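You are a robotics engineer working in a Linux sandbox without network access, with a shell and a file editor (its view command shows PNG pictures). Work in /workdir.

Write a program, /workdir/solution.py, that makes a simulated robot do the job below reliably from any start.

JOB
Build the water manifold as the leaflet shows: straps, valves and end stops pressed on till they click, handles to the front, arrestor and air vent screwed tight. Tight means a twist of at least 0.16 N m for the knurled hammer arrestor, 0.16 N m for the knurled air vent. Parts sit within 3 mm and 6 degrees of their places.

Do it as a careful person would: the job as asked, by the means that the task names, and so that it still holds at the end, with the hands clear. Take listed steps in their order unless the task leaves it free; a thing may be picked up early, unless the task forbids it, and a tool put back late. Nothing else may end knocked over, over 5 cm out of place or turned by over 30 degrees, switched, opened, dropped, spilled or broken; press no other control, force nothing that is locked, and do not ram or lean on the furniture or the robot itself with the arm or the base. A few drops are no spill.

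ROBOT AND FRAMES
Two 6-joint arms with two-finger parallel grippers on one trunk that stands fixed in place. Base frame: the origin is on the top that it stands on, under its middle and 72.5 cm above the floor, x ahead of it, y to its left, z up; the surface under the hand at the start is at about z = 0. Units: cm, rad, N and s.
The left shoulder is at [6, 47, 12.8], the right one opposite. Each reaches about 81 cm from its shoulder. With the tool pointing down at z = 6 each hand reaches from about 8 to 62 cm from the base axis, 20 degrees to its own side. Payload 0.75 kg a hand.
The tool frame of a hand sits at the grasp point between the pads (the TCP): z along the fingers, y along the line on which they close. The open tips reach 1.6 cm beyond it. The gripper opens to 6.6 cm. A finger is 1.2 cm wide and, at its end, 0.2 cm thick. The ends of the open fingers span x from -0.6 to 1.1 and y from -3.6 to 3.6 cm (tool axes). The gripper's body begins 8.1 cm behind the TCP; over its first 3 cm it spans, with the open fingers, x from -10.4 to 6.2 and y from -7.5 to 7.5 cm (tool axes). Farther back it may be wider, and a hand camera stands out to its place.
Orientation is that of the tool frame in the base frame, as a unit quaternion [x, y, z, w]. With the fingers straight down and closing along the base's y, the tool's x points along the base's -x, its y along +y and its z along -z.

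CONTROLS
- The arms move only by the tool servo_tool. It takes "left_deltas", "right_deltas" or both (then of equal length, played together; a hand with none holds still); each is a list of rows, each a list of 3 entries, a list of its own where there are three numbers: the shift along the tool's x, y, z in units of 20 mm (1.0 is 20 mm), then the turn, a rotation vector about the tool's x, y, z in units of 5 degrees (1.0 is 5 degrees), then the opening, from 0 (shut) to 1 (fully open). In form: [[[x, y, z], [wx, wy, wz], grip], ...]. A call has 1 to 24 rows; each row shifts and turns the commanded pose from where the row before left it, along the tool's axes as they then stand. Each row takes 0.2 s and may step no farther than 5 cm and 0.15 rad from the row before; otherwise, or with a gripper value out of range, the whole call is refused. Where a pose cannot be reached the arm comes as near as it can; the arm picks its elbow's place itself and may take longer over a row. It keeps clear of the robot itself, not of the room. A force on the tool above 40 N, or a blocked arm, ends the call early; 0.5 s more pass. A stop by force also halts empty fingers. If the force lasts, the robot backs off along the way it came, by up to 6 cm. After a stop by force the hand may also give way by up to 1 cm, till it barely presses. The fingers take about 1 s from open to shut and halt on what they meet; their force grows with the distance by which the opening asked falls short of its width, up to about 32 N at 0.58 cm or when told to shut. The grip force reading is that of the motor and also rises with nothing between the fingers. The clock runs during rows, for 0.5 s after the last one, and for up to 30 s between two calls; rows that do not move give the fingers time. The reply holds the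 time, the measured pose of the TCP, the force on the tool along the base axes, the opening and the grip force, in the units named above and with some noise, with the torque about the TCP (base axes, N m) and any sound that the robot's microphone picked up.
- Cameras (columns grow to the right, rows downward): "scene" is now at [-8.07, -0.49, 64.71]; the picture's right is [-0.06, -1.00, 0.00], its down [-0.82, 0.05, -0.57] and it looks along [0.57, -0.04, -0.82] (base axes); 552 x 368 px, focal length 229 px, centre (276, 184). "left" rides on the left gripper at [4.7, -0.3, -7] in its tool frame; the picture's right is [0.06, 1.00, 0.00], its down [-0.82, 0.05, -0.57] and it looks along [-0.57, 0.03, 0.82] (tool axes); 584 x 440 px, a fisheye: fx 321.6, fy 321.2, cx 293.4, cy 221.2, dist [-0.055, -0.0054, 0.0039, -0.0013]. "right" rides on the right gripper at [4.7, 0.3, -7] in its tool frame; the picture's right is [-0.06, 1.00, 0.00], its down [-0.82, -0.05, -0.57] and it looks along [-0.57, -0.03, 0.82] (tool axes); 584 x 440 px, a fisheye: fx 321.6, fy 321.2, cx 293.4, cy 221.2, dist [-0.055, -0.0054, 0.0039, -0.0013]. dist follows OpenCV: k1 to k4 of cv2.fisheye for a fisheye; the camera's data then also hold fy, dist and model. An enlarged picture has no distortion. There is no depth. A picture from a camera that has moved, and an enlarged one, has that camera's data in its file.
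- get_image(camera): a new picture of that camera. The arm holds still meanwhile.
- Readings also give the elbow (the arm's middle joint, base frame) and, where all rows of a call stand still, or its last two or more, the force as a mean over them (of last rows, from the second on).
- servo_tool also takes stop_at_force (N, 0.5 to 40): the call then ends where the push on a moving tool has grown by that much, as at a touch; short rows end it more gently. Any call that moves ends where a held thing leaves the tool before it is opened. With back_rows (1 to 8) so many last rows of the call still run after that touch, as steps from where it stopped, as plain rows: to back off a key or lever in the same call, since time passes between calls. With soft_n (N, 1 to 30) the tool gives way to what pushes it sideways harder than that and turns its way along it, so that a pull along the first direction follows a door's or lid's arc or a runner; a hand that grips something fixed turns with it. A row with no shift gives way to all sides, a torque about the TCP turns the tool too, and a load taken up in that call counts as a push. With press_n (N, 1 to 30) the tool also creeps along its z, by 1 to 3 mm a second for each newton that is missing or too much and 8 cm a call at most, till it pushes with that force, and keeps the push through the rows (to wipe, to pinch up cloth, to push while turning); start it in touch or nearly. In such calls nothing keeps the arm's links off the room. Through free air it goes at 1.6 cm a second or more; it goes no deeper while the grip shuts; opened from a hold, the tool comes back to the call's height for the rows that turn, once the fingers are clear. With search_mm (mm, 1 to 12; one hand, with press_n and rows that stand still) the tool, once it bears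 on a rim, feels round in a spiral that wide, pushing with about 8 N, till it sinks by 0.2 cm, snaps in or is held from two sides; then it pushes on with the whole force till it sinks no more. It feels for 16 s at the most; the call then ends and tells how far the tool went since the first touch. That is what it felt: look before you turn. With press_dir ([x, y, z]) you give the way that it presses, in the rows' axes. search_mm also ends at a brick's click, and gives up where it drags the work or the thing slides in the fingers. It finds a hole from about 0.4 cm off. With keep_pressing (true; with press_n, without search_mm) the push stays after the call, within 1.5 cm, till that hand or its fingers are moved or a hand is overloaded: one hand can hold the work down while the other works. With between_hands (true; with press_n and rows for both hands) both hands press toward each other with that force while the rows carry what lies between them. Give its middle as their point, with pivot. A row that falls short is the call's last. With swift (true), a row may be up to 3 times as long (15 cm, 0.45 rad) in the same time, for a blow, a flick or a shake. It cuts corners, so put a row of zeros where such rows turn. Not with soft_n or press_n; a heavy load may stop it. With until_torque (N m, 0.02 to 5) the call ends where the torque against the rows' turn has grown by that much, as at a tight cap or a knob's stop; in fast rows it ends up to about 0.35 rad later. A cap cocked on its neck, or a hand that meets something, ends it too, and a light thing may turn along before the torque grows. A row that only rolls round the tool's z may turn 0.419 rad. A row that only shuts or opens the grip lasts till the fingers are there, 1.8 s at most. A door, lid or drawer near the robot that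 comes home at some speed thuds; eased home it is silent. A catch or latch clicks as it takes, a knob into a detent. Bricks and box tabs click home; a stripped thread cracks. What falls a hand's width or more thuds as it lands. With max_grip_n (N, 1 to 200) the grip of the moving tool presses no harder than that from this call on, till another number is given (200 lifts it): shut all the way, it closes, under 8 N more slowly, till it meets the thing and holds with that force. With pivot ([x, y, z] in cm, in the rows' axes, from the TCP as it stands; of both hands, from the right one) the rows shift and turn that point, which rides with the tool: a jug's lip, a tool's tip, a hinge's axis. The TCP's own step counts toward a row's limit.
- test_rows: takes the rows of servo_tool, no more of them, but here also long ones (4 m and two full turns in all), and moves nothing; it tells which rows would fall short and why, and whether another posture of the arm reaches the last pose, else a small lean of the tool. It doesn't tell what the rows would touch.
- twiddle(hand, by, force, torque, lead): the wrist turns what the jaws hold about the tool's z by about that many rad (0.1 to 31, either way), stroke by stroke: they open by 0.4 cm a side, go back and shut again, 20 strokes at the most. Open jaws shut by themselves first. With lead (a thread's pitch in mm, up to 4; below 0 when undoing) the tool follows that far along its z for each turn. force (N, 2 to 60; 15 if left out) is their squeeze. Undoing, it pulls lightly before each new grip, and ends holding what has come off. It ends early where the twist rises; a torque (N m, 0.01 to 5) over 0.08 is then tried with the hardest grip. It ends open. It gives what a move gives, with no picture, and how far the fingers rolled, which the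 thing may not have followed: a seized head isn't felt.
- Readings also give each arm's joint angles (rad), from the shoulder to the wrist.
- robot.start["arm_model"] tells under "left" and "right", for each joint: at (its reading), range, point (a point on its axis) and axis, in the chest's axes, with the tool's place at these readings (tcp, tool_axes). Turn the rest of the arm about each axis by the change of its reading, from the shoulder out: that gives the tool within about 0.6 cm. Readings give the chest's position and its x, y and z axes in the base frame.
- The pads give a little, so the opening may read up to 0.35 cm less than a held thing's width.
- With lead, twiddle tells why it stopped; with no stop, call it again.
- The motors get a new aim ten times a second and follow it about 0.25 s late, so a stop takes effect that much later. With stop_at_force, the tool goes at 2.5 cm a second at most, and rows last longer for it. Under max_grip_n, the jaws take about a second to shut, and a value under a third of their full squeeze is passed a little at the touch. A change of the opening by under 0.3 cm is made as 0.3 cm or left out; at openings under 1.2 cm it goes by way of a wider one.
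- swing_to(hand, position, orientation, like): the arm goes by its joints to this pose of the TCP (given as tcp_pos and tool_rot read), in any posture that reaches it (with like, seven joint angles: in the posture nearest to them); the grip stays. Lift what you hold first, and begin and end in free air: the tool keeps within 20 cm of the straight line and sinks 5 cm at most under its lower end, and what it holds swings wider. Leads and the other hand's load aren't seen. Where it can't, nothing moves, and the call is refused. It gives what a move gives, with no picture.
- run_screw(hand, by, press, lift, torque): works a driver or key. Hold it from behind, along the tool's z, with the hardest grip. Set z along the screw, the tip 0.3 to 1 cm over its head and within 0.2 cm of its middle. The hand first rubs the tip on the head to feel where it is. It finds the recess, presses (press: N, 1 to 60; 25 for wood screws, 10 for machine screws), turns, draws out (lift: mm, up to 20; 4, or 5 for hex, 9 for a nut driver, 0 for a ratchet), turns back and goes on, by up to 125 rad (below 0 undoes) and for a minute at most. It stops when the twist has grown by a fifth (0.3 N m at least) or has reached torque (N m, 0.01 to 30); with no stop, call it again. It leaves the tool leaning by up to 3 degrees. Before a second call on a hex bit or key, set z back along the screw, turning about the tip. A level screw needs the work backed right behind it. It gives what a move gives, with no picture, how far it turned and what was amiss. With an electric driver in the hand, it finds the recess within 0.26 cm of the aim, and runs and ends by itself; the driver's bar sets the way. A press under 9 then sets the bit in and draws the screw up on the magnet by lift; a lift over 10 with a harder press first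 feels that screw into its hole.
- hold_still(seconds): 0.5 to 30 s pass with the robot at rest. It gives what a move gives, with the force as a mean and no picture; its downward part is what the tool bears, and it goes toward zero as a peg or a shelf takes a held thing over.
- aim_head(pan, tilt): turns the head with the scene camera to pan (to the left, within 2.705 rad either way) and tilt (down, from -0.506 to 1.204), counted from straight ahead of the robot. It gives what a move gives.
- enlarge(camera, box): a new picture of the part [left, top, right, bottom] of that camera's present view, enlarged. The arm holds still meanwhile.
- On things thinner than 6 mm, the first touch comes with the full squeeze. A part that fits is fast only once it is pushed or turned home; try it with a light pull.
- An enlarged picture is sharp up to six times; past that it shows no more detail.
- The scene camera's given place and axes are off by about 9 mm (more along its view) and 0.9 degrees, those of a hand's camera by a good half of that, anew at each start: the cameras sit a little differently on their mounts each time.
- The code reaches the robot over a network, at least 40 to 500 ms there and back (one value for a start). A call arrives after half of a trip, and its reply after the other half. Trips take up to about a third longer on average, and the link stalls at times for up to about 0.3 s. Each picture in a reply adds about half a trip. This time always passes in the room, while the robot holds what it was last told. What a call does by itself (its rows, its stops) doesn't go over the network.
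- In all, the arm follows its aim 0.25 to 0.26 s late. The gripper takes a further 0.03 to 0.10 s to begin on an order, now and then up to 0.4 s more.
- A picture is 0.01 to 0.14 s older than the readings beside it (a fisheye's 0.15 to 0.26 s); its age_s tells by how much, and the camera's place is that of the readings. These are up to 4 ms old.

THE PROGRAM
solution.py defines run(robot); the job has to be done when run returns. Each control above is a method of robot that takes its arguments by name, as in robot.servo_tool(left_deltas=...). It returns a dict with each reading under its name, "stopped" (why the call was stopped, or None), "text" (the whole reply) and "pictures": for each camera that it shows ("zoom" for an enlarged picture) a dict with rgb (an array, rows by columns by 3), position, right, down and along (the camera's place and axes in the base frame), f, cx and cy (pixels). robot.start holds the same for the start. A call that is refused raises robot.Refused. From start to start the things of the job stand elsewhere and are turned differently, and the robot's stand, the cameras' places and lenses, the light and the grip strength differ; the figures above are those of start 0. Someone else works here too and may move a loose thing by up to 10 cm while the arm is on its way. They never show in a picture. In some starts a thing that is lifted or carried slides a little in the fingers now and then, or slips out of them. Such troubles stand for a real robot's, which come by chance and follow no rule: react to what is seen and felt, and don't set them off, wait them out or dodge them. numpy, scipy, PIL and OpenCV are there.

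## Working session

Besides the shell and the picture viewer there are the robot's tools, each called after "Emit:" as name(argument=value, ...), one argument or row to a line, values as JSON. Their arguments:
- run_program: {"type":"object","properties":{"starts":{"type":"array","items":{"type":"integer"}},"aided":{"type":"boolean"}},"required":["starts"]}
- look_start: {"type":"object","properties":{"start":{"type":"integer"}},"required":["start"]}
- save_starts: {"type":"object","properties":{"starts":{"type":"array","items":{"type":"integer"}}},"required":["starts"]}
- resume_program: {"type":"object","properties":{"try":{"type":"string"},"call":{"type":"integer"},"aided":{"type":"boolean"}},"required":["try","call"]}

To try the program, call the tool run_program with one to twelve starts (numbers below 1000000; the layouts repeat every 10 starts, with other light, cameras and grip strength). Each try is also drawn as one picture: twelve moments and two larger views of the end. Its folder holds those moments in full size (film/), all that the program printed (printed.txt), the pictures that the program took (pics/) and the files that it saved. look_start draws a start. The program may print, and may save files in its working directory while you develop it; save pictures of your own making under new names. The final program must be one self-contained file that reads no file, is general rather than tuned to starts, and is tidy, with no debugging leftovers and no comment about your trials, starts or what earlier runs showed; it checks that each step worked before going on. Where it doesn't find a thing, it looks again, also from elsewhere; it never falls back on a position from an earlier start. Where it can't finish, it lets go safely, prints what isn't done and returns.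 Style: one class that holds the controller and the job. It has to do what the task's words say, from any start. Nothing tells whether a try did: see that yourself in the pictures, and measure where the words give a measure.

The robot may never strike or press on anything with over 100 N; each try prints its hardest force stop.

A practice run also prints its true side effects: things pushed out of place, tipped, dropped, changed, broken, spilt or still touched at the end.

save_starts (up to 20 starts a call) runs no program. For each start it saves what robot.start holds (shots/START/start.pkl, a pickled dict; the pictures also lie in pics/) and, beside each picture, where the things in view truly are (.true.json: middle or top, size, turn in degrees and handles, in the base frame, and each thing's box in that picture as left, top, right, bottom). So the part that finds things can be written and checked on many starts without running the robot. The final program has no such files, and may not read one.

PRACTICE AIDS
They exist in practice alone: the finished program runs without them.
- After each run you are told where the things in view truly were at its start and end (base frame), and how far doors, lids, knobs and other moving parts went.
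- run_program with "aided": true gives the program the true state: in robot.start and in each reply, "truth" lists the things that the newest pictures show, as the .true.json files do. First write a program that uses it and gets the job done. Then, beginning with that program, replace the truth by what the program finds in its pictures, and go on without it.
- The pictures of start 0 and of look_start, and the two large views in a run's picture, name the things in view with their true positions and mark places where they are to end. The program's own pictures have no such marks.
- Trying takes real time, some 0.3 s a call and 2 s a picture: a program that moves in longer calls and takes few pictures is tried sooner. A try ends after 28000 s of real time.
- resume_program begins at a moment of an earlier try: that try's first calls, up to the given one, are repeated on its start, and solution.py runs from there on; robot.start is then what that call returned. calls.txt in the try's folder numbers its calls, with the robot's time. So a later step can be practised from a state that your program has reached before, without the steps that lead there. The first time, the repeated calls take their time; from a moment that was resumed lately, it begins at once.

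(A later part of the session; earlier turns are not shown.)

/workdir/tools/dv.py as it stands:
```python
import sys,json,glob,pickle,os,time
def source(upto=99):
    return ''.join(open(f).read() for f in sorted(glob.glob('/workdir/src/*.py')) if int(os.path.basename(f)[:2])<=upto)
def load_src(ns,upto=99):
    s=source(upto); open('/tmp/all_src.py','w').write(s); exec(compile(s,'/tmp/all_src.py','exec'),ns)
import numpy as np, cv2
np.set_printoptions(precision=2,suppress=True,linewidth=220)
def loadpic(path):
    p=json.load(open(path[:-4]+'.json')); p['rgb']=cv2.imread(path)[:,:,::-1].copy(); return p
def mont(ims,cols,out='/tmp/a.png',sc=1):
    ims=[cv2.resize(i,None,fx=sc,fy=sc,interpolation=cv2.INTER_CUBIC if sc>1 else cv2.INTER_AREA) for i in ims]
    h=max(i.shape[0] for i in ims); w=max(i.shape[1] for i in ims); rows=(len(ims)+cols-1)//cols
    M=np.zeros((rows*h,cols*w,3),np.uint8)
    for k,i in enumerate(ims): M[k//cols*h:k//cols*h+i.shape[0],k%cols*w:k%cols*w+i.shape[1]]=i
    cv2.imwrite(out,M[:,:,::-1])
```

```bash
cd /workdir && cat src/40_arm* src/50_belief* tools/devclass.py
```

```text
# ---------------------------------------------------------------- arm kinematics

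JOINTS = [0, 1, 3, 4, 5, 6]


def make_chain(model, chest):
    """Link lengths, and the signs that turn readings into angles about z, y, y, z, y, z of the upright arm."""
    at, points = np.array(model['at'])[JOINTS], np.array(model['point'])[JOINTS] + chest
    axes = unit(np.array(model['axis'])[JOINTS])
    rot, upright, links = np.eye(3), [], []
    for j, end in enumerate([*points[1:], np.array(model['tcp']) + chest]):
        upright.append(rot.T @ axes[j])
        rot = exp_rot(axes[j] * at[j]) @ rot
        links.append(rot.T @ (end - points[j]))
    sign = np.sign((np.array(upright) * [Z, Y, Y, Z, Y, Z]).sum(1))
    return Record(sign=sign, shoulder=points[1], upper=links[1] * (1, 0, 1), fore=links[2][2] + links[3][2],
                  hand=links[4][2] + links[5][2], zero=np.zeros(6),
                  limits=np.sort(np.array(model['range'])[JOINTS] * sign[:, None], axis=1))


def spins(axis, angles):
    i, j = (0, 1) if axis == 'z' else (2, 0)
    out = np.zeros(np.shape(angles) + (3, 3))
    out[..., 3 - i - j, 3 - i - j] = 1
    out[..., i, i] = out[..., j, j] = np.cos(angles)
    out[..., j, i] = np.sin(angles)
    out[..., i, j] = -out[..., j, i]
    return out


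def forward(chain, q):
    """For joint angles (or an array of them): the tool's pose, the joints' places and their axes."""
    frames = list(itertools.accumulate((spins(a, q[..., j]) for j, a in enumerate('zyyzyz')), np.matmul))
    elbow = chain.shoulder + frames[1] @ chain.upper
    wrist = elbow + frames[2][..., 2] * chain.fore
    tool = np.zeros(q.shape[:-1] + (4, 4))
    tool[..., :3, :3], tool[..., :3, 3], tool[..., 3, 3] = frames[5], wrist + frames[5][..., 2] * chain.hand, 1
    shoulder = np.broadcast_to(chain.shoulder, elbow.shape)
    return (tool, np.stack([shoulder, shoulder, elbow, wrist, wrist, wrist], -2),
            np.stack([f[..., 2 if a == 'z' else 1] for f, a in zip(frames, 'zyyzyz')], -2))


def jacobian(chain, q, point=None):
    """The twist of a point that rides on the tool (the TCP if none is given) per radian of each joint."""
    tool, places, axes = forward(chain, q)
    return np.c_[np.cross(axes, (tool[:3, 3] if point is None else point) - places), axes].T


def inverse(chain, tool, near=None):
    """Joint angles for a tool pose, elbow up, with the wrist as in `near`; None if it is out of reach."""
    reach = tool[:3, 3] - tool[:3, 2] * chain.hand - chain.shoulder
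    upper, span = np.linalg.norm(chain.upper), np.linalg.norm(reach)
    bend = (span ** 2 - upper ** 2 - chain.fore ** 2) / (2 * upper * chain.fore)
    if abs(bend) > 1:
        return None
    bend, crank = math.acos(bend), math.atan2(chain.upper[0], chain.upper[2])
    lean = math.acos(reach[2] / span) - math.atan2(chain.fore * math.sin(bend), upper + chain.fore * math.cos(bend))
    waist = heading(reach)
    rest = (spins('z', waist) @ spins('y', lean + bend)).T @ tool[:3, :3]
    q = np.array([waist, lean - crank, bend + crank, math.atan2(rest[1, 2], rest[0, 2]),
                  math.acos(np.clip(rest[2, 2], -1, 1)), math.atan2(rest[2, 1], -rest[2, 0])])
    if near is None:
        return q
    other = np.r_[q[:3], q[3] + math.pi, -q[4], q[5] + math.pi]
    return min((near + wrap(option - near) for option in (q, other)), key=lambda o: np.abs(o - near).sum())


# ---------------------------------------------------------------- the robot's own shape

def finger_solid(side):
    """The wedge at the end is exact and can be matched; the frame behind it is only enclosed."""
    return solid(block(BLACK, (-1.53, 1.7), (side * 0.39, side * 2.0), (-2.5, 1.6), ((-0.11, 0.89), (0, side * 0.16))),
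                 block(OPAQUE, (-2.4, 3.5), (side * 0.2, side * 2.7), (-5.5, -2.45),
                       ((-1.6, 1.85), (side * 0.3, side * 2.1))),
                 block(OPAQUE, (-2.7, 3.5), (side * 0.2, side * 2.7), (-8.1, -5.5)))


FINGERS = {side: finger_solid(side) for side in (1, -1)}
PALM = solid(block(OPAQUE, (-2.7, 2.7), (-7.5, 7.5), (-11.6, -8.1)), block(OPAQUE, (-4.2, 4.2), (-4.2, 4.2), (-24, -10)),
             block(OPAQUE, (-11.2, -3), (-2.6, 2.6), (-15.2, -9.8)))
LENS = solid(block(OPAQUE, (2.7, 6.3), (-1.4, 1.4), (-9, -6.7)))
UPPER_ARM = solid(block(OPAQUE, (-4, 4), (-5, 5), (-4, 33)), block(OPAQUE, (-4, 10), (-5, 5), (25, 34)))
FOREARM = solid(block(OPAQUE, (-4.2, 4.2), (-4.2, 4.2), (-4, 33)))
PEDESTAL = solid(lathe(OPAQUE, [(0, 12), (2.5, 12), (6, 7), (17, 7)]), block(OPAQUE, (-26, 0), (-8, 8), (0, 4)))
MAST = solid(lathe(OPAQUE, [(0, 6), (2, 6), (7, 3.5)]),
             block(OPAQUE, (-4, 3), (-2.8, 2.8), (0, 50), ((-19, -12.5), (-3.8, 3.8))))


def hand_shape(tool, width):
    """The solids of a hand, with their poses."""
    return [*[(shape, tool @ pose(Y * side * width / 2)) for side, shape in FINGERS.items()], (PALM, tool), (LENS, tool)]


def arm_shape(chain, q, width):
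    tool, places, _ = forward(chain, q)
    return [*hand_shape(tool, width), (UPPER_ARM, pose(places[1], spins('z', q[0]) @ spins('y', q[1]))),
            (FOREARM, pose(places[2], spins('z', q[0]) @ spins('y', q[1] + q[2])))]


# ---------------------------------------------------------------- what is believed about the scene
# Parts, cameras and hands form a tree of bodies. One covariance matrix covers the errors of all
# their poses and of the arms' readings, and every picture updates them together.

ARM_OFFSET, ARM_SLACK, ARM_FLEX, ARM_STAND = slice(0, 6), slice(6, 12), slice(12, 18), slice(18, 21)
SLACK = np.array([2, 2.5, 3, 4, 4, 4]) * 1e-3
ARM_DOUBT = np.r_[0.028, 0.028, 0.028, 0.07, 0.04, 0.04, SLACK, 1e-4, 0.015, 0.015, 0.015, 0.015, 1e-4, [0.15] * 3]


def add_body(belief, doubt, **fields):
    size = len(belief.cov)
    belief.cov = np.pad(belief.cov, (0, len(doubt)))
    belief.cov[size:, size:] = np.diag(np.square(doubt))
    belief.bodies.append(Record(**{'parent': None, 'chain': None, **fields}, slot=slice(size, size + len(doubt))))
    return belief.bodies[-1]


def located(body):
    if body.chain:
        return forward(body.chain, true_angles(body, body.q))[0]
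    return body.local if body.parent is None else located(body.parent) @ body.local


def middle_of(body):
    return apply(located(body), body.solid.bounds.mean(0))


def rides_on(body, other):
    return body is other or body.parent is not None and rides_on(body.parent, other)


def leverage(chain, q):
    """How much the hand's weight loads each joint, about 1 at a middle reach."""
    return jacobian(chain, q, apply(forward(chain, q)[0], -10 * Z))[2] / -30


def true_angles(arm, q):
    return q + arm.error[ARM_OFFSET] + arm.error[ARM_SLACK] + arm.error[ARM_FLEX] * leverage(arm.chain, q)


def angles_as_read(arm, q):
    guess = 2 * q - true_angles(arm, q)
    return guess + q - true_angles(arm, guess)


def sensitivity(belief, body):
    """How a body moves, as a twist about the origin, with each entry of the state."""
    out = np.zeros((6, len(belief.cov))) if body.parent is None else sensitivity(belief, body.parent)
    if body.chain:
        rates = jacobian(body.chain, true_angles(body, body.q), np.zeros(3))
        out[:, body.slot] = np.c_[rates, rates, rates * leverage(body.chain, body.q), np.eye(6, 3)]
    elif body.slot.stop > body.slot.start:
        out[:, body.slot] = adjoint(located(body))
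    return out


def correct(belief, change):
    for body in belief.bodies:
        mine = change[body.slot]
        if body.chain:
            body.error = body.error + mine
            body.chain = Record(**{**vars(body.chain), 'shoulder': body.chain.shoulder + mine[ARM_STAND],
                                   'zero': body.error[ARM_OFFSET]})
        elif mine.any():
            body.local = body.local @ pose(mine[:3], exp_rot(mine[3:]))


def loosen(belief, body, doubt, frame=None):
    """Adds doubt about a body's pose: three shifts and three turns in a frame, or else about its middle."""
    at = located(body)
    rates = adjoint(inv(at) @ (pose(middle_of(body)) if frame is None else frame))
    belief.cov[body.slot, body.slot] += rates @ np.diag(np.square(doubt)) @ rates.T


def attach(belief, body, parent, at, doubt, frame=None):
    """Starts afresh with a body at a pose, riding on a parent (None: on the table)."""
    body.parent, body.local = parent, at if parent is None else inv(located(parent)) @ at
    belief.cov[body.slot], belief.cov[:, body.slot] = 0, 0
    loosen(belief, body, doubt, frame)


def memo(belief):
    """A copy of all that matching a picture may change."""
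    return belief.cov.copy(), [(body, dict(vars(body))) for body in belief.bodies]


def recall(belief, saved):
    belief.cov = saved[0].copy()
    for body, fields in saved[1]:
        vars(body).update(fields)


def arm_moved(belief, arm, q):
    """Takes in new joint readings; what was learnt about the joints' slack fades with the way gone."""
    keep = math.exp(-np.linalg.norm(q - arm.q) / 0.8)
    slack = np.arange(arm.slot.start, arm.slot.stop)[ARM_SLACK]
    arm.q = q
    arm.error[ARM_SLACK] *= keep
    belief.cov[slack] *= keep
    belief.cov[:, slack] *= keep
    belief.cov[slack, slack] += (1 - keep ** 2) * SLACK ** 2


def edge_model(belief, view, camera, shown, others, wanted):
    """The edges of the wanted bodies in a view, and how many pixels they move with each entry of the state."""
    view.pose = located(camera)
    world = compose([(body.solid, located(body)) for body in shown] + others)
    edges = visible_edges(view, world, [k for k, body in enumerate(shown) if body in wanted])
    gradient = edge_gradient(view, edges)
    twists = np.c_[gradient, np.cross(edges.point, gradient)]
    edges.rates = np.zeros((len(twists), len(belief.cov)))
    of_camera = sensitivity(belief, camera)
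    for k in np.unique(edges.owner):
        edges.rates[edges.owner == k] = twists[edges.owner == k] @ (sensitivity(belief, shown[k]) - of_camera)
    return edges


def posterior(cov, rates, weight, target):
    """The change of state, and the gain matrix, that best brings rates @ change to the target."""
    used = np.flatnonzero(np.abs(rates).max(0, initial=0) > 1e-6)
    rates = rates[:, used]
    information = (rates.T * weight) @ rates
    gain = cov[:, used] @ np.linalg.inv(np.eye(len(used)) + information @ cov[np.ix_(used, used)])
    return gain @ (rates.T @ (weight * target)), cov - gain @ information @ cov[used]


def matched_share(across, weight, matched):
    """How well some edge points matched: midway between their share overall and in the worst direction."""
    angles = np.arange(12) * math.pi / 12
    weights = (across @ [np.cos(angles), np.sin(angles)]) ** 4 * weight[:, None]
    overall = (weight @ matched) / max(weight.sum(), 1)
    return (overall + ((matched @ weights + 3 * overall) / (weights.sum(0) + 3)).min()) / 2


def register(belief, view, camera, shown, others, wanted, rough=(), guess=0):
    """Matches the wanted bodies to a view, starting from a guessed change of state, and corrects the belief.
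    The groups of bodies in `rough` are first sought by their colours alone.
    Returns, for each shown body, how many edge points show and how well they matched."""
    total, hints = np.zeros(len(belief.cov)) + guess, []
    correct(belief, total)
    for group in rough:
        edges = edge_model(belief, view, camera, shown, others, group)
        if len(edges.point) > 10:
            doubt = np.sqrt(((edges.rates @ belief.cov) * edges.rates).sum(1))
            shift = best_shift(view, edges, int(np.clip(3.5 * np.percentile(doubt, 80), 9, 120)))
            hints.append((edges.rates, np.full(len(doubt), 0.3 / len(doubt)), edges.across @ shift + edges.rates @ total))
            change = posterior(belief.cov, *map(np.concatenate, zip(*hints)))[0]
            correct(belief, change - total)
            total = change
    reach = None
    while reach is None or reach > 4:
        edges = edge_model(belief, view, camera, shown, others, wanted)
        if not len(edges.point):
            correct(belief, -total)
            return np.zeros((2, len(shown)))
        doubt = np.sqrt(np.maximum(((edges.rates @ belief.cov) * edges.rates).sum(1), 0))
        reach = int(np.clip(3 * np.percentile(doubt, 97), 7, 30) if reach is None else max(reach * 0.5, 4))
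        place, merit = edge_candidates(view, edges, reach)
        change = total
        for blur in np.geomspace(reach / 2, max(reach / 5, 1), 5):
            blur = np.clip(1.5 * doubt, 1, blur)[:, None]
            pull, weight = soft_match(place, merit, edges.rates @ (change - total), blur)
            change, cov = posterior(belief.cov, edges.rates, weight * edges.weight / (1.5 + blur[:, 0]) ** 2,
                                    pull + edges.rates @ change)
        matched = soft_match(place, merit, edges.rates @ (change - total), 1.5)[1]
        correct(belief, change - total)
        total = change
    belief.cov = (cov + cov.T) / 2
    return np.array([(edges.weight[own].sum(), matched_share(edges.across[own], edges.weight[own], matched[own]))
                     for own in edges.owner == np.arange(len(shown))[:, None]]).T


# ======== DEV
import pickle, time, zlib, base64, sys, traceback
np.set_printoptions(precision=2, suppress=True, linewidth=220)
import types
sys.modules['devrec']=types.ModuleType('devrec'); sys.modules['devrec'].Record=Record; Record.__module__='devrec'
def overlay(view,items,wanted=None,spacing=4,col=(255,0,255)):
    w=compose(items); e=visible_edges(view,w,list(range(len(items))) if wanted is None else wanted,spacing,1.0)
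    im=np.clip(view.rgb*1.25,0,255).astype(np.uint8)
    q=np.round(project(view,e.point)).astype(int); im[q[:,1],q[:,0]]=col
    return im
def tw(t): return np.r_[t[:3],t[3:]/DEG]
def ls(t): return '['+' '.join(f'{v:.2f}' for v in t)+']'
class Dev(ManifoldBuilder):
    n=0; t=0; truth=None; view=None; seat=None
    def say(s,*a):
        with open('log.txt','a') as f: print(f'[{s.n} {s.t:.0f}s]',*a,file=f)
    def call(s,control,**k):
        s.n+=1; r=super().call(control,**k); s.t=r.get('t',s.t); s.truth=r.get('truth',s.truth)
        if 't' in r:
            s.r={a:b for a,b in r.items() if a!='pictures'}
            keep=' | '.join(l for l in r['text'].split('\n') if not l.startswith(('t:','left_','right_','left joints','right joints','chest','head pan','stopped')) and 'stops so far' not in l)
            if r['stopped'] or keep.strip() and not keep.startswith('All'): s.say('  >',control,r['stopped'] or '',keep[:200],r.get('heard',''))
        return r
    def draw(s,view,camera):
        shown=s.shown(camera); view.pose=located(camera)
        im=overlay(view,[(b.solid,located(b)) for b in shown]+s.hiding(camera),list(range(len(shown))))
        cv2.imwrite(f'ov_{s.n:04d}_{camera.name}.jpg',im[:,:,::-1],[cv2.IMWRITE_JPEG_QUALITY,88])
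    def hand_view(s,arm): s.view=super().hand_view(arm); return s.view
    def panorama(s): s.view=super().panorama(); return s.view
    def poor(s,lim=0.5): return ' '.join(f'{b.name.replace(" ","_")}:{b.seen:.0f}/{b.fit:.2f}' for b in s.parts if b.seen>12 and b.fit<lim and b.name!='leaflet')
    def match_widely(s,view,camera,needed):
        super().match_widely(view,camera,needed); s.last=[round(float(s.agreement(p)),2) for p in needed]
    def look(s,arm,*needed,**k):
        l0=arm.load.local.copy() if arm.load else None; n0=[located(p) for p in needed]; load=arm.load
        try: super().look(arm,*needed,**k)
        except Setback: s.say('  failed look',s.last); raise
        finally:
            s.draw(s.view,arm.camera)
            s.say('  look',' '.join(f'{p.name.replace(" ","_")} {sum(o.seen for o in s.family(p)):.0f}/{s.agreement(p):.2f}'+(f' moved {ls(tw(offset(located(p),a)))}' if np.abs(offset(located(p),a)[:3]).max()>0.25 else '') for p,a in zip(needed,n0)),
                  f'load {load.seen:.0f}/{load.fit:.2f} '+(f'slid {ls(tw(offset(inv(l0),inv(load.local))))}' if np.abs(offset(load.local,l0)[:3]).max()>0.25 else '') if load else '','| poor',s.poor())
    def survey(s):
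        t0=time.process_time(); super().survey(); s.draw(s.view,s.scene); s.say('SURVEY',f'{time.process_time()-t0:.0f}s missing',s.missing(),'poor',s.poor(0.55))
    def seek(s,view,camera):
        super().seek(view,camera); s.draw(view,camera)
    def add_part(s,name,at,*a):
        p=super().add_part(name,at,*a); s.say('  found',name,ls(middle_of(p)),'up',round(at[2,2],1),'yaw',round(heading(at[:3,0])/DEG)); return p
    def forget(s,part): s.say('  forget',part.name,ls(middle_of(part)),f'{part.seen:.0f}/{part.fit:.2f}'); super().forget(part)
    def pick(s,move):
        g=move.grasp; s.say('PICK',move.part.name,ls(middle_of(move.part)),move.arm.side,f'cost {move.cost:.2f} tilt {math.degrees(math.atan2(-g[2,0],-g[2,2])):.0f} h {move.point} w {move.width} gap {move.gap} hid {int(g[1,0]>0)}','flip' if not np.allclose(move.start,located(move.part),atol=0.5) else '','to',ls(move.goal[:3,3]))
        super().pick(move); s.say('  in hand',ls(tw(offset(inv(move.part.local),g))),'w',move.arm.width,'grip',s.r[move.arm.side+'_gripper_force'])
    def settle(s,arm,tool,*a):
        n=s.n; super().settle(arm,tool,*a); s.say('  settled',s.n-n,ls(tw(offset(located(arm),tool))))
    def press(s,arm,force,rows,**k):
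        a=located(arm); r=super().press(arm,force,rows,**k)
        if 'until_torque' in k: s.say(f'  stroke {len(rows)} rows, off {ls(tw(offset(located(arm),a)))} T {arm.twist:.2f} F',s.r[arm.side+'_wrist_force'],'q',ls(arm.q),r)
        else: s.say('  press',force,k or '','went',ls(tw(offset(located(arm),a))),'over',round(s.height_over(arm,place_of(s.seat)),2) if arm.load else '','F',s.r[arm.side+'_wrist_force'],'w',arm.width)
        return r
    def push(s,arm,force):
        a=located(arm); super().push(arm,force)
        s.say('  push',force,'went',ls(tw(offset(located(arm),a))),'F',s.r[arm.side+'_wrist_force'],'T',s.r[arm.side+'_ft_torque'],'w',arm.width,'q',ls(arm.q))
    def plan_stroke(s,part):
        m=super().plan_stroke(part); g=m.grasp; s.say('STROKE',m.arm.side,len(m.run),f'tilt {math.degrees(math.atan2(-g[2,0],-g[2,2])):.0f}'); return m
    def examine(s,spot,arm,tools): s.say('INSPECT',ls(spot),arm.side,len(tools)); super().examine(spot,arm,tools)
    def seek_around(s,views,spot):
        names={id(k.solid):n for n,k in KINDS.items()}; t0=time.process_time()
        pickle.dump(dict(spot=spot,missing=s.missing(),parts=[(p.name,located(p),p in s.loose()) for p in s.parts],truth=s.truth,
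            views=[dict(pose=v.pose,f=v.f,centre=v.centre,robot=v.robot,rgb=cv2.imencode('.png',np.clip(v.rgb*200,0,65535).astype(np.uint16))[1]) for v in views]),open(f'ex_{s.n:04d}.pkl','wb')) if s.missing() else 0
        super().seek_around(views,spot); s.say(f'  around {time.process_time()-t0:.0f}s missing',s.missing())
        for k,v in enumerate(views):
            im=overlay(v,[(b.solid,located(b)) for b in s.parts]+v.robot,list(range(len(s.parts))))
            cv2.imwrite(f'ex_{s.n:04d}_{k}.jpg',im[:,:,::-1],[cv2.IMWRITE_JPEG_QUALITY,88])
    def turn_over(s,part): s.say('TURN OVER',part.name); super().turn_over(part)
    def sight_handle(s,arm,part):
        sd=lambda: math.sqrt(s.belief.cov[part.slot,part.slot][5,5])/DEG
        a,y=sd(),heading(located(part)[:3,0]); r=super().sight_handle(arm,part)
        if 'valve' in part.name: s.say(f'  handle sd {a:.1f}',f'SIGHT -> {sd():.1f} turned {wrap(heading(located(part)[:3,0])-y)/DEG:.1f}' if r else '')
        return r
    def put_down(s,arm,*a):
        s.say('PUT DOWN',arm.load.name); super().put_down(arm,*a)
    def tighten(s,arm):
        q=arm.q[5]; r=super().tighten(arm); s.say(f'  tighten {arm.q[5]-q:.2f} T {arm.twist:.2f} F',s.r[arm.side+'_wrist_force'],r); return r
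    def fill(s,seat):
        s.seat=seat; s.say('FILL',s.seats.index(seat),seat.name)
        try: super().fill(seat)
        except Setback as e: s.say('SETBACK',e); raise
        s.say('DONE',seat.name,f'misfit {s.misfit(seat):.2f}',ls(tw(offset(seat.part.local,seat.at))),f'{seat.part.seen:.0f}/{seat.part.fit:.2f}')
    def recover(s,*a):
        try: super().recover(*a)
        except Setback as e: s.say('SETBACK in recover',e); raise
    def attempt(s,seat):
        if seat.tries<4: s.checkpoint(f'{s.seats.index(seat):02d}')
        return super().attempt(seat)
    def checkpoint(s,tag):
        d={a:b for a,b in s.__dict__.items() if a not in('robot','view','prepare')}
        things=[b for b in s.belief.bodies if b.__dict__.get('name') in KINDS]
        for p in things: p.solid=None
        pickle.dump(d,open(f'cp_{tag}_{s.n}.pkl','wb'))
        for p in things: p.solid=KINDS[p.name].solid
    @classmethod
    def restore(cls,robot,blob):
        s=cls.__new__(cls); s.__dict__.update(pickle.loads(zlib.decompress(base64.b64decode(blob)))); s.robot=robot
        for p in s.belief.bodies:
            if p.__dict__.get('name') in KINDS: p.solid=KINDS[p.name].solid
        for a in s.arms:
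            for f,sh in zip(a.fingers,FINGERS.values()): f.solid=sh
        s.prepare=lambda: None
        return s
    def part(s,name,k=0): return [p for p in s.parts if p.name==name][k]
    def state(s,tag,arm,ref=None):
        s.say(tag,arm.side,'tcp',located(arm)[:3,3],'' if ref is None else ('off',tw(offset(located(arm),ref)).round(2).tolist()),'F',s.r[arm.side+'_wrist_force'],'T',s.r[arm.side+'_ft_torque'],'w',arm.width,s.r[arm.side+'_gripper_force'])
def run(robot):
    s=Dev.restore(robot,BLOB) if 'BLOB' in globals() else Dev(robot)
    try: s.build()
    except Exception: s.say(traceback.format_exc()); raise
```

```bash
cd /workdir && grep -E "FILL|SETBACK|PICK|PUT|DROP|SKIP|TURN|DONE|>" runs/037_start170/log.txt | cut -c1-200 | head -150; cat exp/e17.py
```

```text
[22 66s] FILL 1 blue bar
[22 66s] PICK blue bar [51.03 -7.13 2.36] right cost 0.52 tilt 20 h (0, 0, 2.1) w 2.56 gap 1.8 hid 0  to [36.06 -0.14 2.99]
[34 90s] DROP blue bar [41.53 -1.92 11.28]
[36 94s] SETBACK test drop
[50 137s] FILL 1 blue bar
[50 137s] PICK blue bar [46.08 -1.55 2.17] right cost 2.62 tilt 90 h (0, 0, 3.9) w 1.54 gap 1.8 hid 0  to [47.83 -35.07 1.32]
[60 166s] PUT DOWN blue bar
[74 188s] PICK blue bar [50.15 -36.05 1.32] right cost 7.56 tilt 55 h (0, 0, 3.9) w 1.54 gap 0.9 hid 0  to [50.00 -36.00 0.00]
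[82 202s] PUT DOWN blue bar
[94 224s] PICK blue bar [50.30 -35.87 2.36] right cost 0.17 tilt -0 h (0, 0, 2.1) w 2.56 gap 1.8 hid 0  to [36.04 -0.06 3.02]
[126 295s]   > servo_tool  the right tool went since the first touch: [-0.06, -0.05, -0.02] 
[132 303s] DONE blue bar misfit 0.09 [0.07 -0.05 -0.01 0.01 0.05 -0.01] 315/0.78
[132 303s] FILL 2 red bar
[132 303s] PICK red bar [49.57 2.25 2.37] left cost 0.55 tilt 20 h (0, 0, 2.1) w 2.56 gap 1.8 hid 0  to [27.61 -0.12 3.00]
[142 326s] DROP red bar [47.31 1.52 12.08]
[144 329s] SETBACK test drop
[154 348s] FILL 2 red bar
[154 348s] PICK red bar [46.95 1.62 2.36] left cost 0.48 tilt 20 h (0, 0, 2.1) w 2.56 gap 1.8 hid 0  to [27.63 -0.13 3.02]
[177 391s] DONE red bar misfit 0.09 [-0.04 0.03 0.02 0.03 0.20 0.02] 295/0.80
[177 391s] FILL 3 strap
[177 391s] PICK strap [34.77 -38.69 0.68] right cost 0.94 tilt 10 h (0, 0, 1.5) w 2.38 gap 1.8 hid 0  to [31.78 -14.99 5.65]
[186 410s] DROP strap [34.10 -38.80 8.62]
[188 414s] SETBACK test drop
[204 446s] FILL 3 strap
[204 446s] PICK strap [34.32 -38.46 0.68] right cost 0.95 tilt 10 h (0, 0, 1.5) w 2.38 gap 1.8 hid 0  to [31.79 -15.00 5.64]
[221 484s]   > servo_tool  heard: snap snap
[225 489s] DONE strap misfit 0.06 [-0.04 -0.00 -0.01 0.23 -0.05 -0.03] 128/0.81
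[225 489s] FILL 4 strap
[225 489s] PICK strap [36.77 39.58 0.68] left cost 0.93 tilt 10 h (0, 0, 1.5) w 2.38 gap 1.8 hid 0  to [31.87 14.70 5.64]
[234 508s] DROP strap [37.72 30.87 13.10]
[236 511s] SETBACK test drop
[251 540s] FILL 4 strap
[251 540s] PICK strap [37.26 29.37 2.60] left cost 1.44 tilt 20 h (0, 0, 1.5) w 2.38 gap 1.8 hid 0  to [31.88 14.71 5.65]
[257 562s] SETBACK the grip missed the strap
[273 597s] FILL 4 strap
[273 597s] PICK strap [36.99 28.73 2.57] left cost 1.14 tilt 10 h (0, 0, 1.5) w 2.38 gap 1.8 hid 0  to [31.88 14.72 5.65]
[298 651s] SETBACK the strap is not home
[305 657s] FILL 4 strap
[324 696s] SETBACK the strap is not home
[324 696s] SKIP strap []
[324 696s] FILL 5 vent
[324 696s] PICK vent [40.91 -32.12 3.58] right cost 0.02 tilt -0 h (0, 0, 4.6) w 3.56 gap 1.8 hid 0  to [27.67 -10.95 5.73]
[334 721s] DROP vent [37.24 -22.27 19.95]
[335 722s]   > servo_tool  heard: thud thud
[336 725s] SETBACK test drop
[351 756s] FILL 5 vent
[351 756s] PICK vent [29.99 -20.02 1.80] right cost 2.20 tilt -90 h (0, 0, 4.6) w 3.56 gap 1.8 hid 0  to [41.57 -35.79 1.78]
[357 780s]   > servo_tool stopped in row 6 (right hand): the held thing left the tool; the commanded pose is now the measured one  
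[358 780s] SETBACK the arm was stopped on its way
[373 810s] FILL 5 vent
[373 810s] PICK vent [29.35 -22.63 1.80] right cost 2.45 tilt 60 h (0, 0, 5.3) w 3.56 gap 1.8 hid 0  to [38.00 -33.00 0.00]
[381 832s] PUT DOWN vent
[393 854s] PICK vent [38.01 -32.96 3.58] right cost 0.01 tilt -0 h (0, 0, 4.6) w 3.56 gap 1.8 hid 1  to [27.65 -10.92 5.73]
[449 968s]   > servo_tool stopped in row 17 (right hand): the torque grew by the amount asked; the commanded pose is now the measured one  
[457 978s] DONE vent misfit 0.11 [-0.01 -0.03 -0.02 0.32 -0.52 -0.00] 89/0.62
[457 978s] FILL 6 arrestor
[457 978s] PICK arrestor [41.66 -25.30 5.34] right cost 0.01 tilt -0 h (0, 0, 7.5) w 2.66 gap 1.8 hid 0  to [35.92 -11.00 5.73]
[466 997s] DROP arrestor [39.80 -18.57 15.28]
[468 1000s] SETBACK test drop
[484 1034s] FILL 6 arrestor
[484 1034s] PICK arrestor [41.79 -23.48 1.48] right cost 1.81 tilt 50 h (0, 0, 7.5) w 2.66 gap 1.8 hid 0  to [44.00 -24.00 0.00]
[491 1055s] PUT DOWN arrestor
[503 1075s] PICK arrestor [43.90 -24.02 5.34] right cost 0.01 tilt -0 h (0, 0, 7.5) w 2.66 gap 1.8 hid 0  to [35.94 -11.03 5.72]
[557 1186s]   > servo_tool stopped in row 17 (right hand): the torque grew by the amount asked; the commanded pose is now the measured one  
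[578 1218s]   > servo_tool stopped in row 3 (right hand): the torque grew by the amount asked; the commanded pose is now the measured one  
[587 1230s] DONE arrestor misfit 0.22 [-0.00 -0.02 0.21 -0.19 0.08 0.00] 106/0.60
[587 1230s] FILL 7 blue valve
[587 1230s] PICK blue valve [32.82 25.04 3.09] left cost 0.49 tilt 20 h (0, 0, 4.5) w 2.68 gap 1.8 hid 0  to [36.01 -5.60 5.53]
[609 1275s]   > servo_tool  heard: snap snap
[613 1280s] DONE blue valve misfit 0.12 [0.01 0.03 -0.09 -0.30 0.26 -0.45] 103/0.70
[613 1280s] FILL 8 blue valve
[613 1280s] PICK blue valve [25.42 27.72 3.09] left cost 0.22 tilt 10 h (0, 0, 4.5) w 2.68 gap 1.8 hid 0  to [36.00 -0.20 5.56]
[622 1298s]   > servo_tool stopped in row 7 (left hand): the held thing left the tool; the commanded pose is now the measured one heard: thud thud
[623 1299s] SETBACK the arm was stopped on its way
[638 1328s] FILL 8 blue valve
[638 1328s] PICK blue valve [19.79 21.03 3.10] left cost 0.24 tilt 10 h (0, 0, 4.5) w 2.68 gap 1.8 hid 0  to [36.00 -0.21 5.58]
[654 1363s]   > servo_tool  heard: snap snap
[658 1368s] DONE blue valve misfit 0.09 [-0.00 0.03 -0.07 -0.22 0.04 -0.27] 107/0.64
[658 1368s] FILL 9 blue valve
[658 1368s] PICK blue valve [16.45 26.59 3.10] left cost 0.31 tilt -0 h (0, 0, 4.5) w 2.68 gap 1.8 hid 0  to [36.02 5.21 5.59]
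[668 1386s] DROP blue valve [18.87 22.91 12.34]
[670 1390s] SETBACK test drop
[685 1419s] FILL 9 blue valve
[685 1419s] PICK blue valve [28.42 24.38 1.18] left cost 3.11 tilt -45 h (0, 0, 5.85) w 2.68 gap 1.8 hid 0  to [29.00 24.00 0.00]
[692 1440s] PUT DOWN blue valve
[707 1464s] PICK blue valve [29.99 23.95 3.10] left cost 0.32 tilt 10 h (0, 0, 4.5) w 2.68 gap 1.8 hid 0  to [36.03 5.18 5.59]
[729 1506s]   > servo_tool  heard: snap snap
[733 1511s] DONE blue valve misfit 0.12 [0.01 0.03 -0.08 -0.38 0.22 0.29] 108/0.66
[733 1511s] FILL 10 blue valve
[733 1511s] PICK blue valve [17.84 26.20 1.18] left cost 4.48 tilt 70 h (0, 0, 5.85) w 2.68 gap 1.8 hid 1  to [17.00 27.00 0.00]
[740 1528s] PUT DOWN blue valve
[753 1552s] PICK blue valve [17.27 26.29 3.10] left cost 0.31 tilt 10 h (0, 0, 4.5) w 2.68 gap 1.8 hid 0  to [36.03 10.59 5.59]
[762 1577s] DROP blue valve [31.68 12.25 15.84]
[764 1581s] SETBACK test drop
[779 1608s] FILL 10 blue valve
[779 1608s] SETBACK no hand can get at the blue valve
[786 1630s] FILL 10 blue valve
[786 1630s] SETBACK no hand can get at the blue valve
[791 1630s] FILL 10 blue valve
[791 1630s] SETBACK no hand can get at the blue valve
[791 1630s] SKIP blue valve [('blue shut-off valve', [35.5, -0.1, 8.7]), ('blue shut-off valve', [35.5, 5.3, 8.7]), ('blue shut-off valve', [31.4, 9.7, 3.2]), ('blue shut-off valve', [35.5, -5.5, 8.7]
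[791 1630s] FILL 11 red valve
[791 1630s] PICK red valve [23.01 -31.57 3.09] right cost 1.45 tilt 20 h (0, 0, 5.85) w 2.68 gap 1.8 hid 0  to [27.67 10.67 5.57]
[808 1695s]   > servo_tool  heard: snap snap
[812 1700s] DONE red valve misfit 0.12 [-0.01 -0.01 -0.05 -0.49 -0.22 -1.32] 98/0.73
[812 1700s] FILL 12 red valve
[812 1700s] PICK red valve [17.00 -17.18 3.09] right cost 1.05 tilt 10 h (0, 0, 4.5) w 2.68 gap 1.8 hid 0  to [27.66 5.31 5.56]
[823 1721s] DROP red valve [25.58 2.59 17.06]
[825 1725s] SETBACK test drop
[838 1748s] FILL 12 red valve
[838 1748s] PICK red valve [9.31 -8.59 1.18] right cost 3.69 tilt 120 h (0, 0, 0.35) w 2.68 gap 1.8 hid 0  to [44.16 -26.34 1.34]
[847 1783s] PUT DOWN red valve
[860 1812s] PICK red valve [44.49 -29.52 1.16] right cost 3.02 tilt -45 h (0, 0, 5.85) w 2.68 gap 1.8 hid 0  to [44.00 -30.00 0.00]
[870 1837s] PUT DOWN red valve
[881 1856s] PICK red valve [44.57 -29.74 3.10] right cost 0.75 tilt 10 h (0, 0, 4.5) w 2.68 gap 1.8 hid 0  to [27.66 5.27 5.57]
[907 1910s] SETBACK the red valve is not home
[914 1918s] FILL 12 red valve
[934 1956s] SETBACK the red valve is not home
[941 1963s] FILL 12 red valve
[941 1963s] TURN OVER red valve
[941 1963s] PICK red valve [27.08 5.24 8.65] left cost 0.78 tilt 20 h (0, 0, 5.4) w 2.68 gap 1.8 hid 0  to [17.00 6.00 0.00]
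[949 1989s] PUT DOWN red valve
[960 2008s] PICK red valve [16.99 6.61 3.10] right cost 3.08 tilt 70 h (0, 0, 4.5) w 2.68 gap 1.8 hid 1  to [14.00 -5.90 2.63]
[969 2059s] PUT DOWN red valve
[984 2086s] PICK red valve [14.22 -8.86 1.98] left cost 2.32 tilt 50 h (0, 0, 4.5) w 2.68 gap 1.8 hid 1  to [14.00 -9.00 0.00]
[994 2112s] PUT DOWN red valve
[1008 2138s] PICK red valve [13.41 -9.53 3.10] right cost 1.49 tilt 20 h (0, 0, 5.85) w 2.68 gap 1.8 hid 0  to [27.71 5.26 5.62]
[1027 2179s]   > servo_tool  heard: snap snap
[1030 2184s]   > servo_tool  heard: pop pop
[1031 2184s] SETBACK the red valve is not home
[1031 2184s] SKIP red valve [('blue shut-off valve', [35.5, -0.1, 8.7]), ('blue shut-off valve', [35.5, 5.3, 8.7]), ('blue shut-off valve', [31.4, 9.7, 3.2]), ('blue shut-off valve', [35.5, -5.5, 8.7]
[1031 2184s] FILL 13 end stop
[1031 2184s] PICK end stop [30.53 -26.90 1.48] right cost 0.39 tilt 20 h (0, 0, 2.4) w 2.66 gap 1.8 hid 0  to [27.69 -0.12 5.62]
[1041 2204s] DROP end stop [30.81 -9.48 16.77]
[1043 2208s] SETBACK test drop
[1058 2237s] FILL 13 end stop
[1058 2237s] PICK end stop [23.12 -24.27 1.48] right cost 0.42 tilt 20 h (0, 0, 2.4) w 2.66 gap 1.8 hid 0  to [27.70 -0.19 5.62]
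[1090 2318s]   > servo_tool stopped in row 8 (right hand): it sank and bears again, or is held from two sides; the commanded pose is now the measured one the right tool went since the first touch: [-0
[1093 2322s]   > servo_tool  heard: snap snap
[1097 2327s] DONE end stop misfit 0.10 [-0.00 -0.00 0.07 -0.75 -0.14 -0.01] 41/0.72
[1097 2327s] FILL 14 end stop
[1097 2327s] SETBACK no hand can get at the end stop
[1104 2351s] FILL 14 end stop
[1104 2351s] SETBACK no hand can get at the end stop
[1109 2351s] FILL 14 end stop
[1109 2351s] SETBACK no hand can get at the end stop
[1114 2351s] FILL 14 end stop
[1114 2351s] SETBACK no hand can get at the end stop
[1114 2351s] SKIP end stop [('brass end stop', [27.8, -0.1, 7.1])]
[1114 2351s] FILL 15 blue pipe

# drop test: the fingers let go once per seat while carrying
class Drop(Dev):
    dropped=(); rng=None; FIRST=1; looks=0; SHARE=0.6
    def follow(s,arm,postures):
        if s.rng is None: s.rng=np.random.default_rng(int(abs(s.robot.start['left_tcp_pos'][0])*1000+s.robot.start['pictures']['scene']['rgb'].mean()*100))
        k=s.seats.index(s.seat) if s.seat else 0
        if arm.load and arm.grip==0 and k not in s.dropped and k>=s.FIRST and len(postures)>3:
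            if np.linalg.norm(forward(arm.chain,np.array(postures[-1]))[0][:2,3]-located(arm)[:2,3])>4:
                s.dropped+=(k,); n=max(1,int(len(postures)*s.rng.uniform(0.15,0.85)))
                if s.rng.random()<s.SHARE or k<3:
                    super().follow(arm,postures[:n]); s.say('DROP',arm.load.name,ls(middle_of(arm.load)))
                    s.set_grip(arm,arm.width+1); s.set_grip(arm,0); raise Setback('test drop')
        super().follow(arm,postures)
    def attempt(s,seat):
        if seat.tries==0: s.looks=0
        if seat.tries>=4:
            s.say('SKIP',seat.name,[(t['name'],t.get('centre')) for t in s.truth or [] if seat.name.split()[-1] in t['name']]); print('skipped',seat.name)
            seat.done=True
            for o in s.seats:
                if (o.base is seat or s.seats.index(seat)<3) and not seat.part: o.done=True
            return
        super().attempt(seat)
    def examine(s,*a):
        s.looks+=1
        if s.looks<7: super().examine(*a)
def run(robot):
    s=Drop.restore(robot,BLOB) if 'BLOB' in globals() else Drop(robot)
    try: s.build()
    except Exception: s.say(traceback.format_exc()); raise
```

```bash
cd /workdir && grep -vE "settled" runs/037_start176/log.txt | cut -c1-220 | sed -n '20,120p'
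```

```text
[10 11s]   found blue valve [6.46 23.23 3.10] up 1.0 yaw -58
[10 11s]   found blue valve [11.87 14.74 3.10] up 1.0 yaw -68
[10 11s]   found end stop [25.94 -27.52 1.48] up 1.0 yaw 0
[10 11s]   found vent [37.67 -35.37 3.58] up 1.0 yaw 0
[10 11s] SURVEY 27s missing [] poor 
[19 58s] INSPECT [47.88 27.07 4.90] left 1
[22 65s] INSPECT [6.65 23.23 3.10] left 1
[25 73s] FILL 1 blue bar
[25 73s] PICK blue bar [45.50 -13.31 2.36] right cost 0.21 tilt -0 h (0, 0, 2.1) w 2.56 gap 1.8 hid 0  to [29.95 -5.13 2.98]
[29 85s]   look blue_bar 324/0.76  | poor board:21/0.41
[31 88s]   look blue_bar 296/0.72  | poor 
[34 93s]   look  load 294/0.67  | poor 
[34 93s]   in hand [-0.08 -0.01 -0.16 -0.22 0.60 -0.06] w 2.56 grip 33.2
[36 101s] DROP blue bar [32.23 -5.97 19.06]
[38 105s] SETBACK test drop
[38 105s]   forget blue bar [32.22 -5.98 19.67] 294/0.67
[46 111s]   found blue bar [28.30 -2.93 1.28] up 0.0 yaw -129
[46 111s] SURVEY 7s missing [] poor 
[46 111s]   forget blue bar [28.41 -2.80 1.28] 82/0.67
[46 111s] INSPECT [28.41 -2.80 1.28] right 3
[53 138s]   found blue bar [26.91 -3.04 3.24] up -0.0 yaw -129
[53 138s]   around 12s missing []
[53 138s] FILL 1 blue bar
[53 138s] PICK blue bar [26.91 -3.04 3.24] right cost 3.75 tilt 90 h (0, 0, 3.9) w 1.54 gap 1.8 hid 1  to [47.36 -0.67 1.29]
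[55 158s]   look blue_bar 258/0.77  | poor 
[57 161s]   look blue_bar 270/0.50  | poor 
[61 166s]   look  load 269/0.58  | poor 
[61 166s]   in hand [0.03 -0.07 0.03 0.33 0.06 0.05] w 1.51 grip 33.5
[61 166s] PUT DOWN blue bar
[65 181s]   look  load 240/0.62 slid [0.04 -0.25 0.20 -1.54 1.56 -1.37] | poor 
[67 184s]   look  load 218/0.29  | poor blue_bar:218/0.29
[72 190s]   > servo_tool  heard: thud, thud thud, thud
[76 195s] SETBACK the hand does not get to its place
[84 203s]   forget red bar [39.32 -7.20 2.36] 200/0.13
[84 203s]   forget leaflet [58.48 -7.26 13.03] 210/0.16
[84 203s]   found red bar [38.74 -8.13 2.36] up 1.0 yaw -93
[84 203s] SURVEY 8s missing ['leaflet'] poor blue_bar:134/0.18
[84 203s] PUT DOWN blue bar
[87 219s]   look  load 223/0.20 slid [-0.06 0.24 0.38 2.54 0.79 0.05] | poor board:87/0.49 blue_bar:223/0.20
[89 222s]   look  load 185/0.31 slid [-0.28 1.33 -0.26 -10.84 -0.39 -0.77] | poor board:111/0.44 blue_bar:185/0.31
[98 233s] SETBACK in recover the hand does not get to its place
[106 241s] SURVEY 4s missing ['leaflet'] poor 
[106 241s] PUT DOWN blue bar
[109 253s]   look  load 191/0.41  | poor blue_bar:191/0.41
[111 256s]   look  load 190/0.43  | poor blue_bar:190/0.43
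[117 263s]   > servo_tool stopped in row 2 (right hand): the force on the tool passed its limit at 41 N (the readings are from after the stop); the commanded pose is now the measured one  
[118 264s] SETBACK in recover the arm was stopped on its way
[118 264s] SKIP blue bar [('blue manifold bar', [28.4, -3.1, 5.5]), ('red manifold bar', [40.0, -8.0, 2.4])]
[120 266s] PUT DOWN blue bar
[122 268s]   look  load 194/0.36 slid [-0.05 0.34 -0.34 3.54 0.06 0.10] | poor blue_bar:194/0.36
[124 270s]   look  load 212/0.62 slid [-0.15 0.17 -0.29 3.14 -2.43 -4.53] | poor 
[126 274s]   > servo_tool stopped in row 2 (right hand): the force on the tool passed its limit at 42 N (the readings are from after the stop); the commanded pose is now the measured one  
```

```bash
cd /workdir && cat /tmp/t13.py; cat tools/off.py tools/ed.py; ls runs/037_start171/*.pkl runs/037_start176/*.pkl; grep -vE "settled" runs/037_start171/log.txt | cut -c1-200 | sed -n '22,70p'
```

```text
import sys; sys.path.insert(0,'/workdir/tools')
from off import *
os.chdir('/tmp')
def tilt(g): return round(math.degrees(math.atan2(math.hypot(g[0,2],g[1,2]),-g[2,2])))
def chain(s,part,seat):
    t=time.time(); out=[]
    for k in range(4):
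        if m:=s.plan_fitting(part,s.ways_up(part),place_of(seat)): out.append(f'fit{m.cost:.1f}/{tilt(m.grasp)}/{m.width}'); break
        m=s.plan_detour(part,place_of(seat)); w='detour'
        if not m: m=s.plan_shunt(part); w='shunt'
        if not m: out.append('NONE acc=%s'%s.accessible(part)); break
        out.append(f'{w}{m.cost:.1f}/{tilt(m.grasp)}/{m.width}'); part.local=m.goal
    print(part.name,*out,f'{time.time()-t:.0f}s',flush=True)
def put(s,name,mid,z,x):
    for p in s.loose():
        if p.name==name: s.forget(p)
    z=unit(np.array(z,float)); x=unit(x-z*(z@x)); at=pose(rot=np.c_[x,np.cross(z,x),z]); at=pose(np.array(mid)-apply(at,KINDS[name].solid.bounds.mean(0)))@at
    return s.add_part(name,at,None,LEANING)
if __name__=='__main__':
  R='/workdir/runs/035_start'
  if sys.argv[1]=='0':
    s=load(R+'161/cp_01_73.pkl'); chain(s,put(s,'blue bar',(37.33,-2.27,2.16),(-0.86,-0.04,0.51),(0.04,-1,0)),s.seats[1])
    s=load(R+'161/cp_01_38.pkl'); s.part('red bar').local=pose((42.78,-4,0))@turned(Z,-84*DEG); chain(s,put(s,'blue bar',(37.33,-2.27,2.16),(-0.86,-0.04,0.51),(0.04,-1,0)),s.seats[1])
    s=load(R+'160/cp_02_116.pkl'); chain(s,put(s,'red bar',(41.7,1.7,2.16),(-0.86,0,0.51),(0,-1,0)),s.seats[2])
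    s=load(R+'160/cp_02_116.pkl'); chain(s,put(s,'red bar',(46,1.7,1.28),(1,0,0),(0,-1,0)),s.seats[2])
    s=load(R+'160/cp_02_116.pkl'); chain(s,put(s,'red bar',(46,1.7,1.28),(-1,0,0),(0,-1,0)),s.seats[2])
  else:
    s=load(R+'169/cp_10_654.pkl'); chain(s,put(s,'blue valve',(17.9,5.2,2.98),(0,1,0),(-0.29,0,0.96)),s.seats[10])
    s=load(R+'169/cp_10_654.pkl'); chain(s,put(s,'blue valve',(17.9,-2,2.98),(0,1,0),(-0.29,0,0.96)),s.seats[10])
    s=load(R+'169/cp_08_396.pkl'); chain(s,put(s,'blue valve',(17.9,-2,2.98),(0,1,0),(-0.29,0,0.96)),s.seats[8])
    s=load(R+'169/cp_05_240.pkl'); chain(s,put(s,'vent',(27.6,-16.1,2.4),(0.9,-0.27,-0.35),(0,0.76,-0.65)),s.seats[5])
"""offline access to a checkpoint: from off import *; s=load('runs/../cp_x.pkl')"""
import sys; sys.path.insert(0,'/workdir/tools')
from dv import *
_s=source().split('\ndef run(robot)')[0]+open('/workdir/tools/devclass.py').read(); open('/tmp/all_src.py','w').write(_s)
exec(compile(_s,'/tmp/all_src.py','exec'),globals())
def load(path):
    s=Dev.restore(Record(start={}),base64.b64encode(zlib.compress(open(path,'rb').read())))
    for p in s.parts: p.__dict__.setdefault('misses',0); p.__dict__.setdefault('confirmed',True)
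    s.__dict__.setdefault('mishaps',[])
    return s
def stream(path):
    out=[]
    with open(path,'rb') as f:
        while True:
            try: out.append(pickle.load(f))
            except EOFError: return out
def sub(path,old,new,count=1):
    s=open(path).read(); assert s.count(old)>=1,(path,old); open(path,'w').write(s.replace(old,new,count))
def between(path,a,b,new):
    s=open(path).read(); i=s.index(a); j=s.index(b,i) if b else len(s); open(path,'w').write(s[:i]+new+s[j:])
runs/037_start171/cp_01_24.pkl
runs/037_start171/cp_01_35.pkl
runs/037_start171/cp_01_72.pkl
runs/037_start171/cp_01_79.pkl
runs/037_start171/ex_0051.pkl
runs/037_start176/cp_01_25.pkl
runs/037_start176/cp_01_38.pkl
runs/037_start176/cp_01_76.pkl
runs/037_start176/cp_01_98.pkl
runs/037_start176/ex_0053.pkl
[10 10s]   found end stop [31.85 -30.09 1.48] up 1.0 yaw 0
[10 10s]   found vent [43.34 -41.58 1.80] up 0.0 yaw 74
[10 10s] SURVEY 28s missing [] poor 
[19 59s] INSPECT [29.90 -47.96 0.68] right 1
[21 63s] INSPECT [16.27 26.71 1.18] left 1
[24 69s] FILL 1 blue bar
[24 69s] PICK blue bar [45.76 -0.52 2.37] left cost 1.14 tilt 20 h (0, 0, 2.1) w 2.56 gap 1.8 hid 0  to [31.99 -5.78 3.01]
[26 74s]   look blue_bar 334/0.68 moved [-0.32 0.28 0.02 -0.03 -0.10 0.39]  | poor 
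[28 77s]   look blue_bar 364/0.59  | poor 
[32 83s]   look  load 365/0.60  | poor 
[32 83s]   in hand [-0.03 0.02 -0.12 -0.08 0.35 0.21] w 2.56 grip 31.5
[33 87s] DROP blue bar [31.95 -5.89 15.09]
[34 88s]   > servo_tool  heard: thud thud
[35 90s] SETBACK test drop
[35 90s]   forget blue bar [32.00 -5.94 15.88] 365/0.60
[43 98s]   found blue bar [32.33 -5.68 1.28] up 0.0 yaw -91
[43 98s] SURVEY 7s missing [] poor blue_bar:57/0.48
[43 98s]   forget blue bar [32.37 -6.37 1.28] 57/0.48
[43 98s] INSPECT [32.37 -6.37 1.28] right 3
[51 126s]   found blue bar [30.84 -5.51 4.05] up -0.7 yaw -90
[51 126s]   around 15s missing []
[51 126s] FILL 1 blue bar
[51 126s] PICK red bar [40.18 -5.72 2.38] right cost 3.02 tilt 30 h (0, 0, 3.9) w 1.54 gap 1.8 hid 1  to [14.00 -6.00 0.00]
[54 156s]   look red_bar 220/0.67  | poor 
[56 159s]   look red_bar 249/0.70  | poor blue_bar:70/0.28
[61 166s]   look  load 227/0.75  | poor 
[61 166s]   in hand [0.02 0.00 0.00 0.25 -0.46 0.33] w 1.51 grip 31.3
[61 166s] PUT DOWN red bar
[63 171s]   look  load 238/0.78 slid [0.00 0.01 -0.64 -0.20 -0.12 -1.10] | poor 
[65 173s]   look  load 238/0.75  | poor 
[68 178s]   press 3  went [-0.01 0.13 -0.60 0.37 -0.00 -0.03] over -3.1 F [-0.1, -2.2, 5.3] w 1.51
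[72 183s]   look red_bar 228/0.69  | poor 
[72 183s] SETBACK no hand can get at the blue bar
[79 193s] SURVEY 2s missing [] poor 
[79 193s] FILL 1 blue bar
[79 193s] SETBACK no hand can get at the blue bar
[84 193s] SURVEY 2s missing [] poor 
[84 193s] FILL 1 blue bar
[84 193s] SETBACK no hand can get at the blue bar
[84 193s] SKIP blue bar [('blue manifold bar', [30.3, -5.1, 4.1]), ('red manifold bar', [13.6, -5.3, 2.4])]
```

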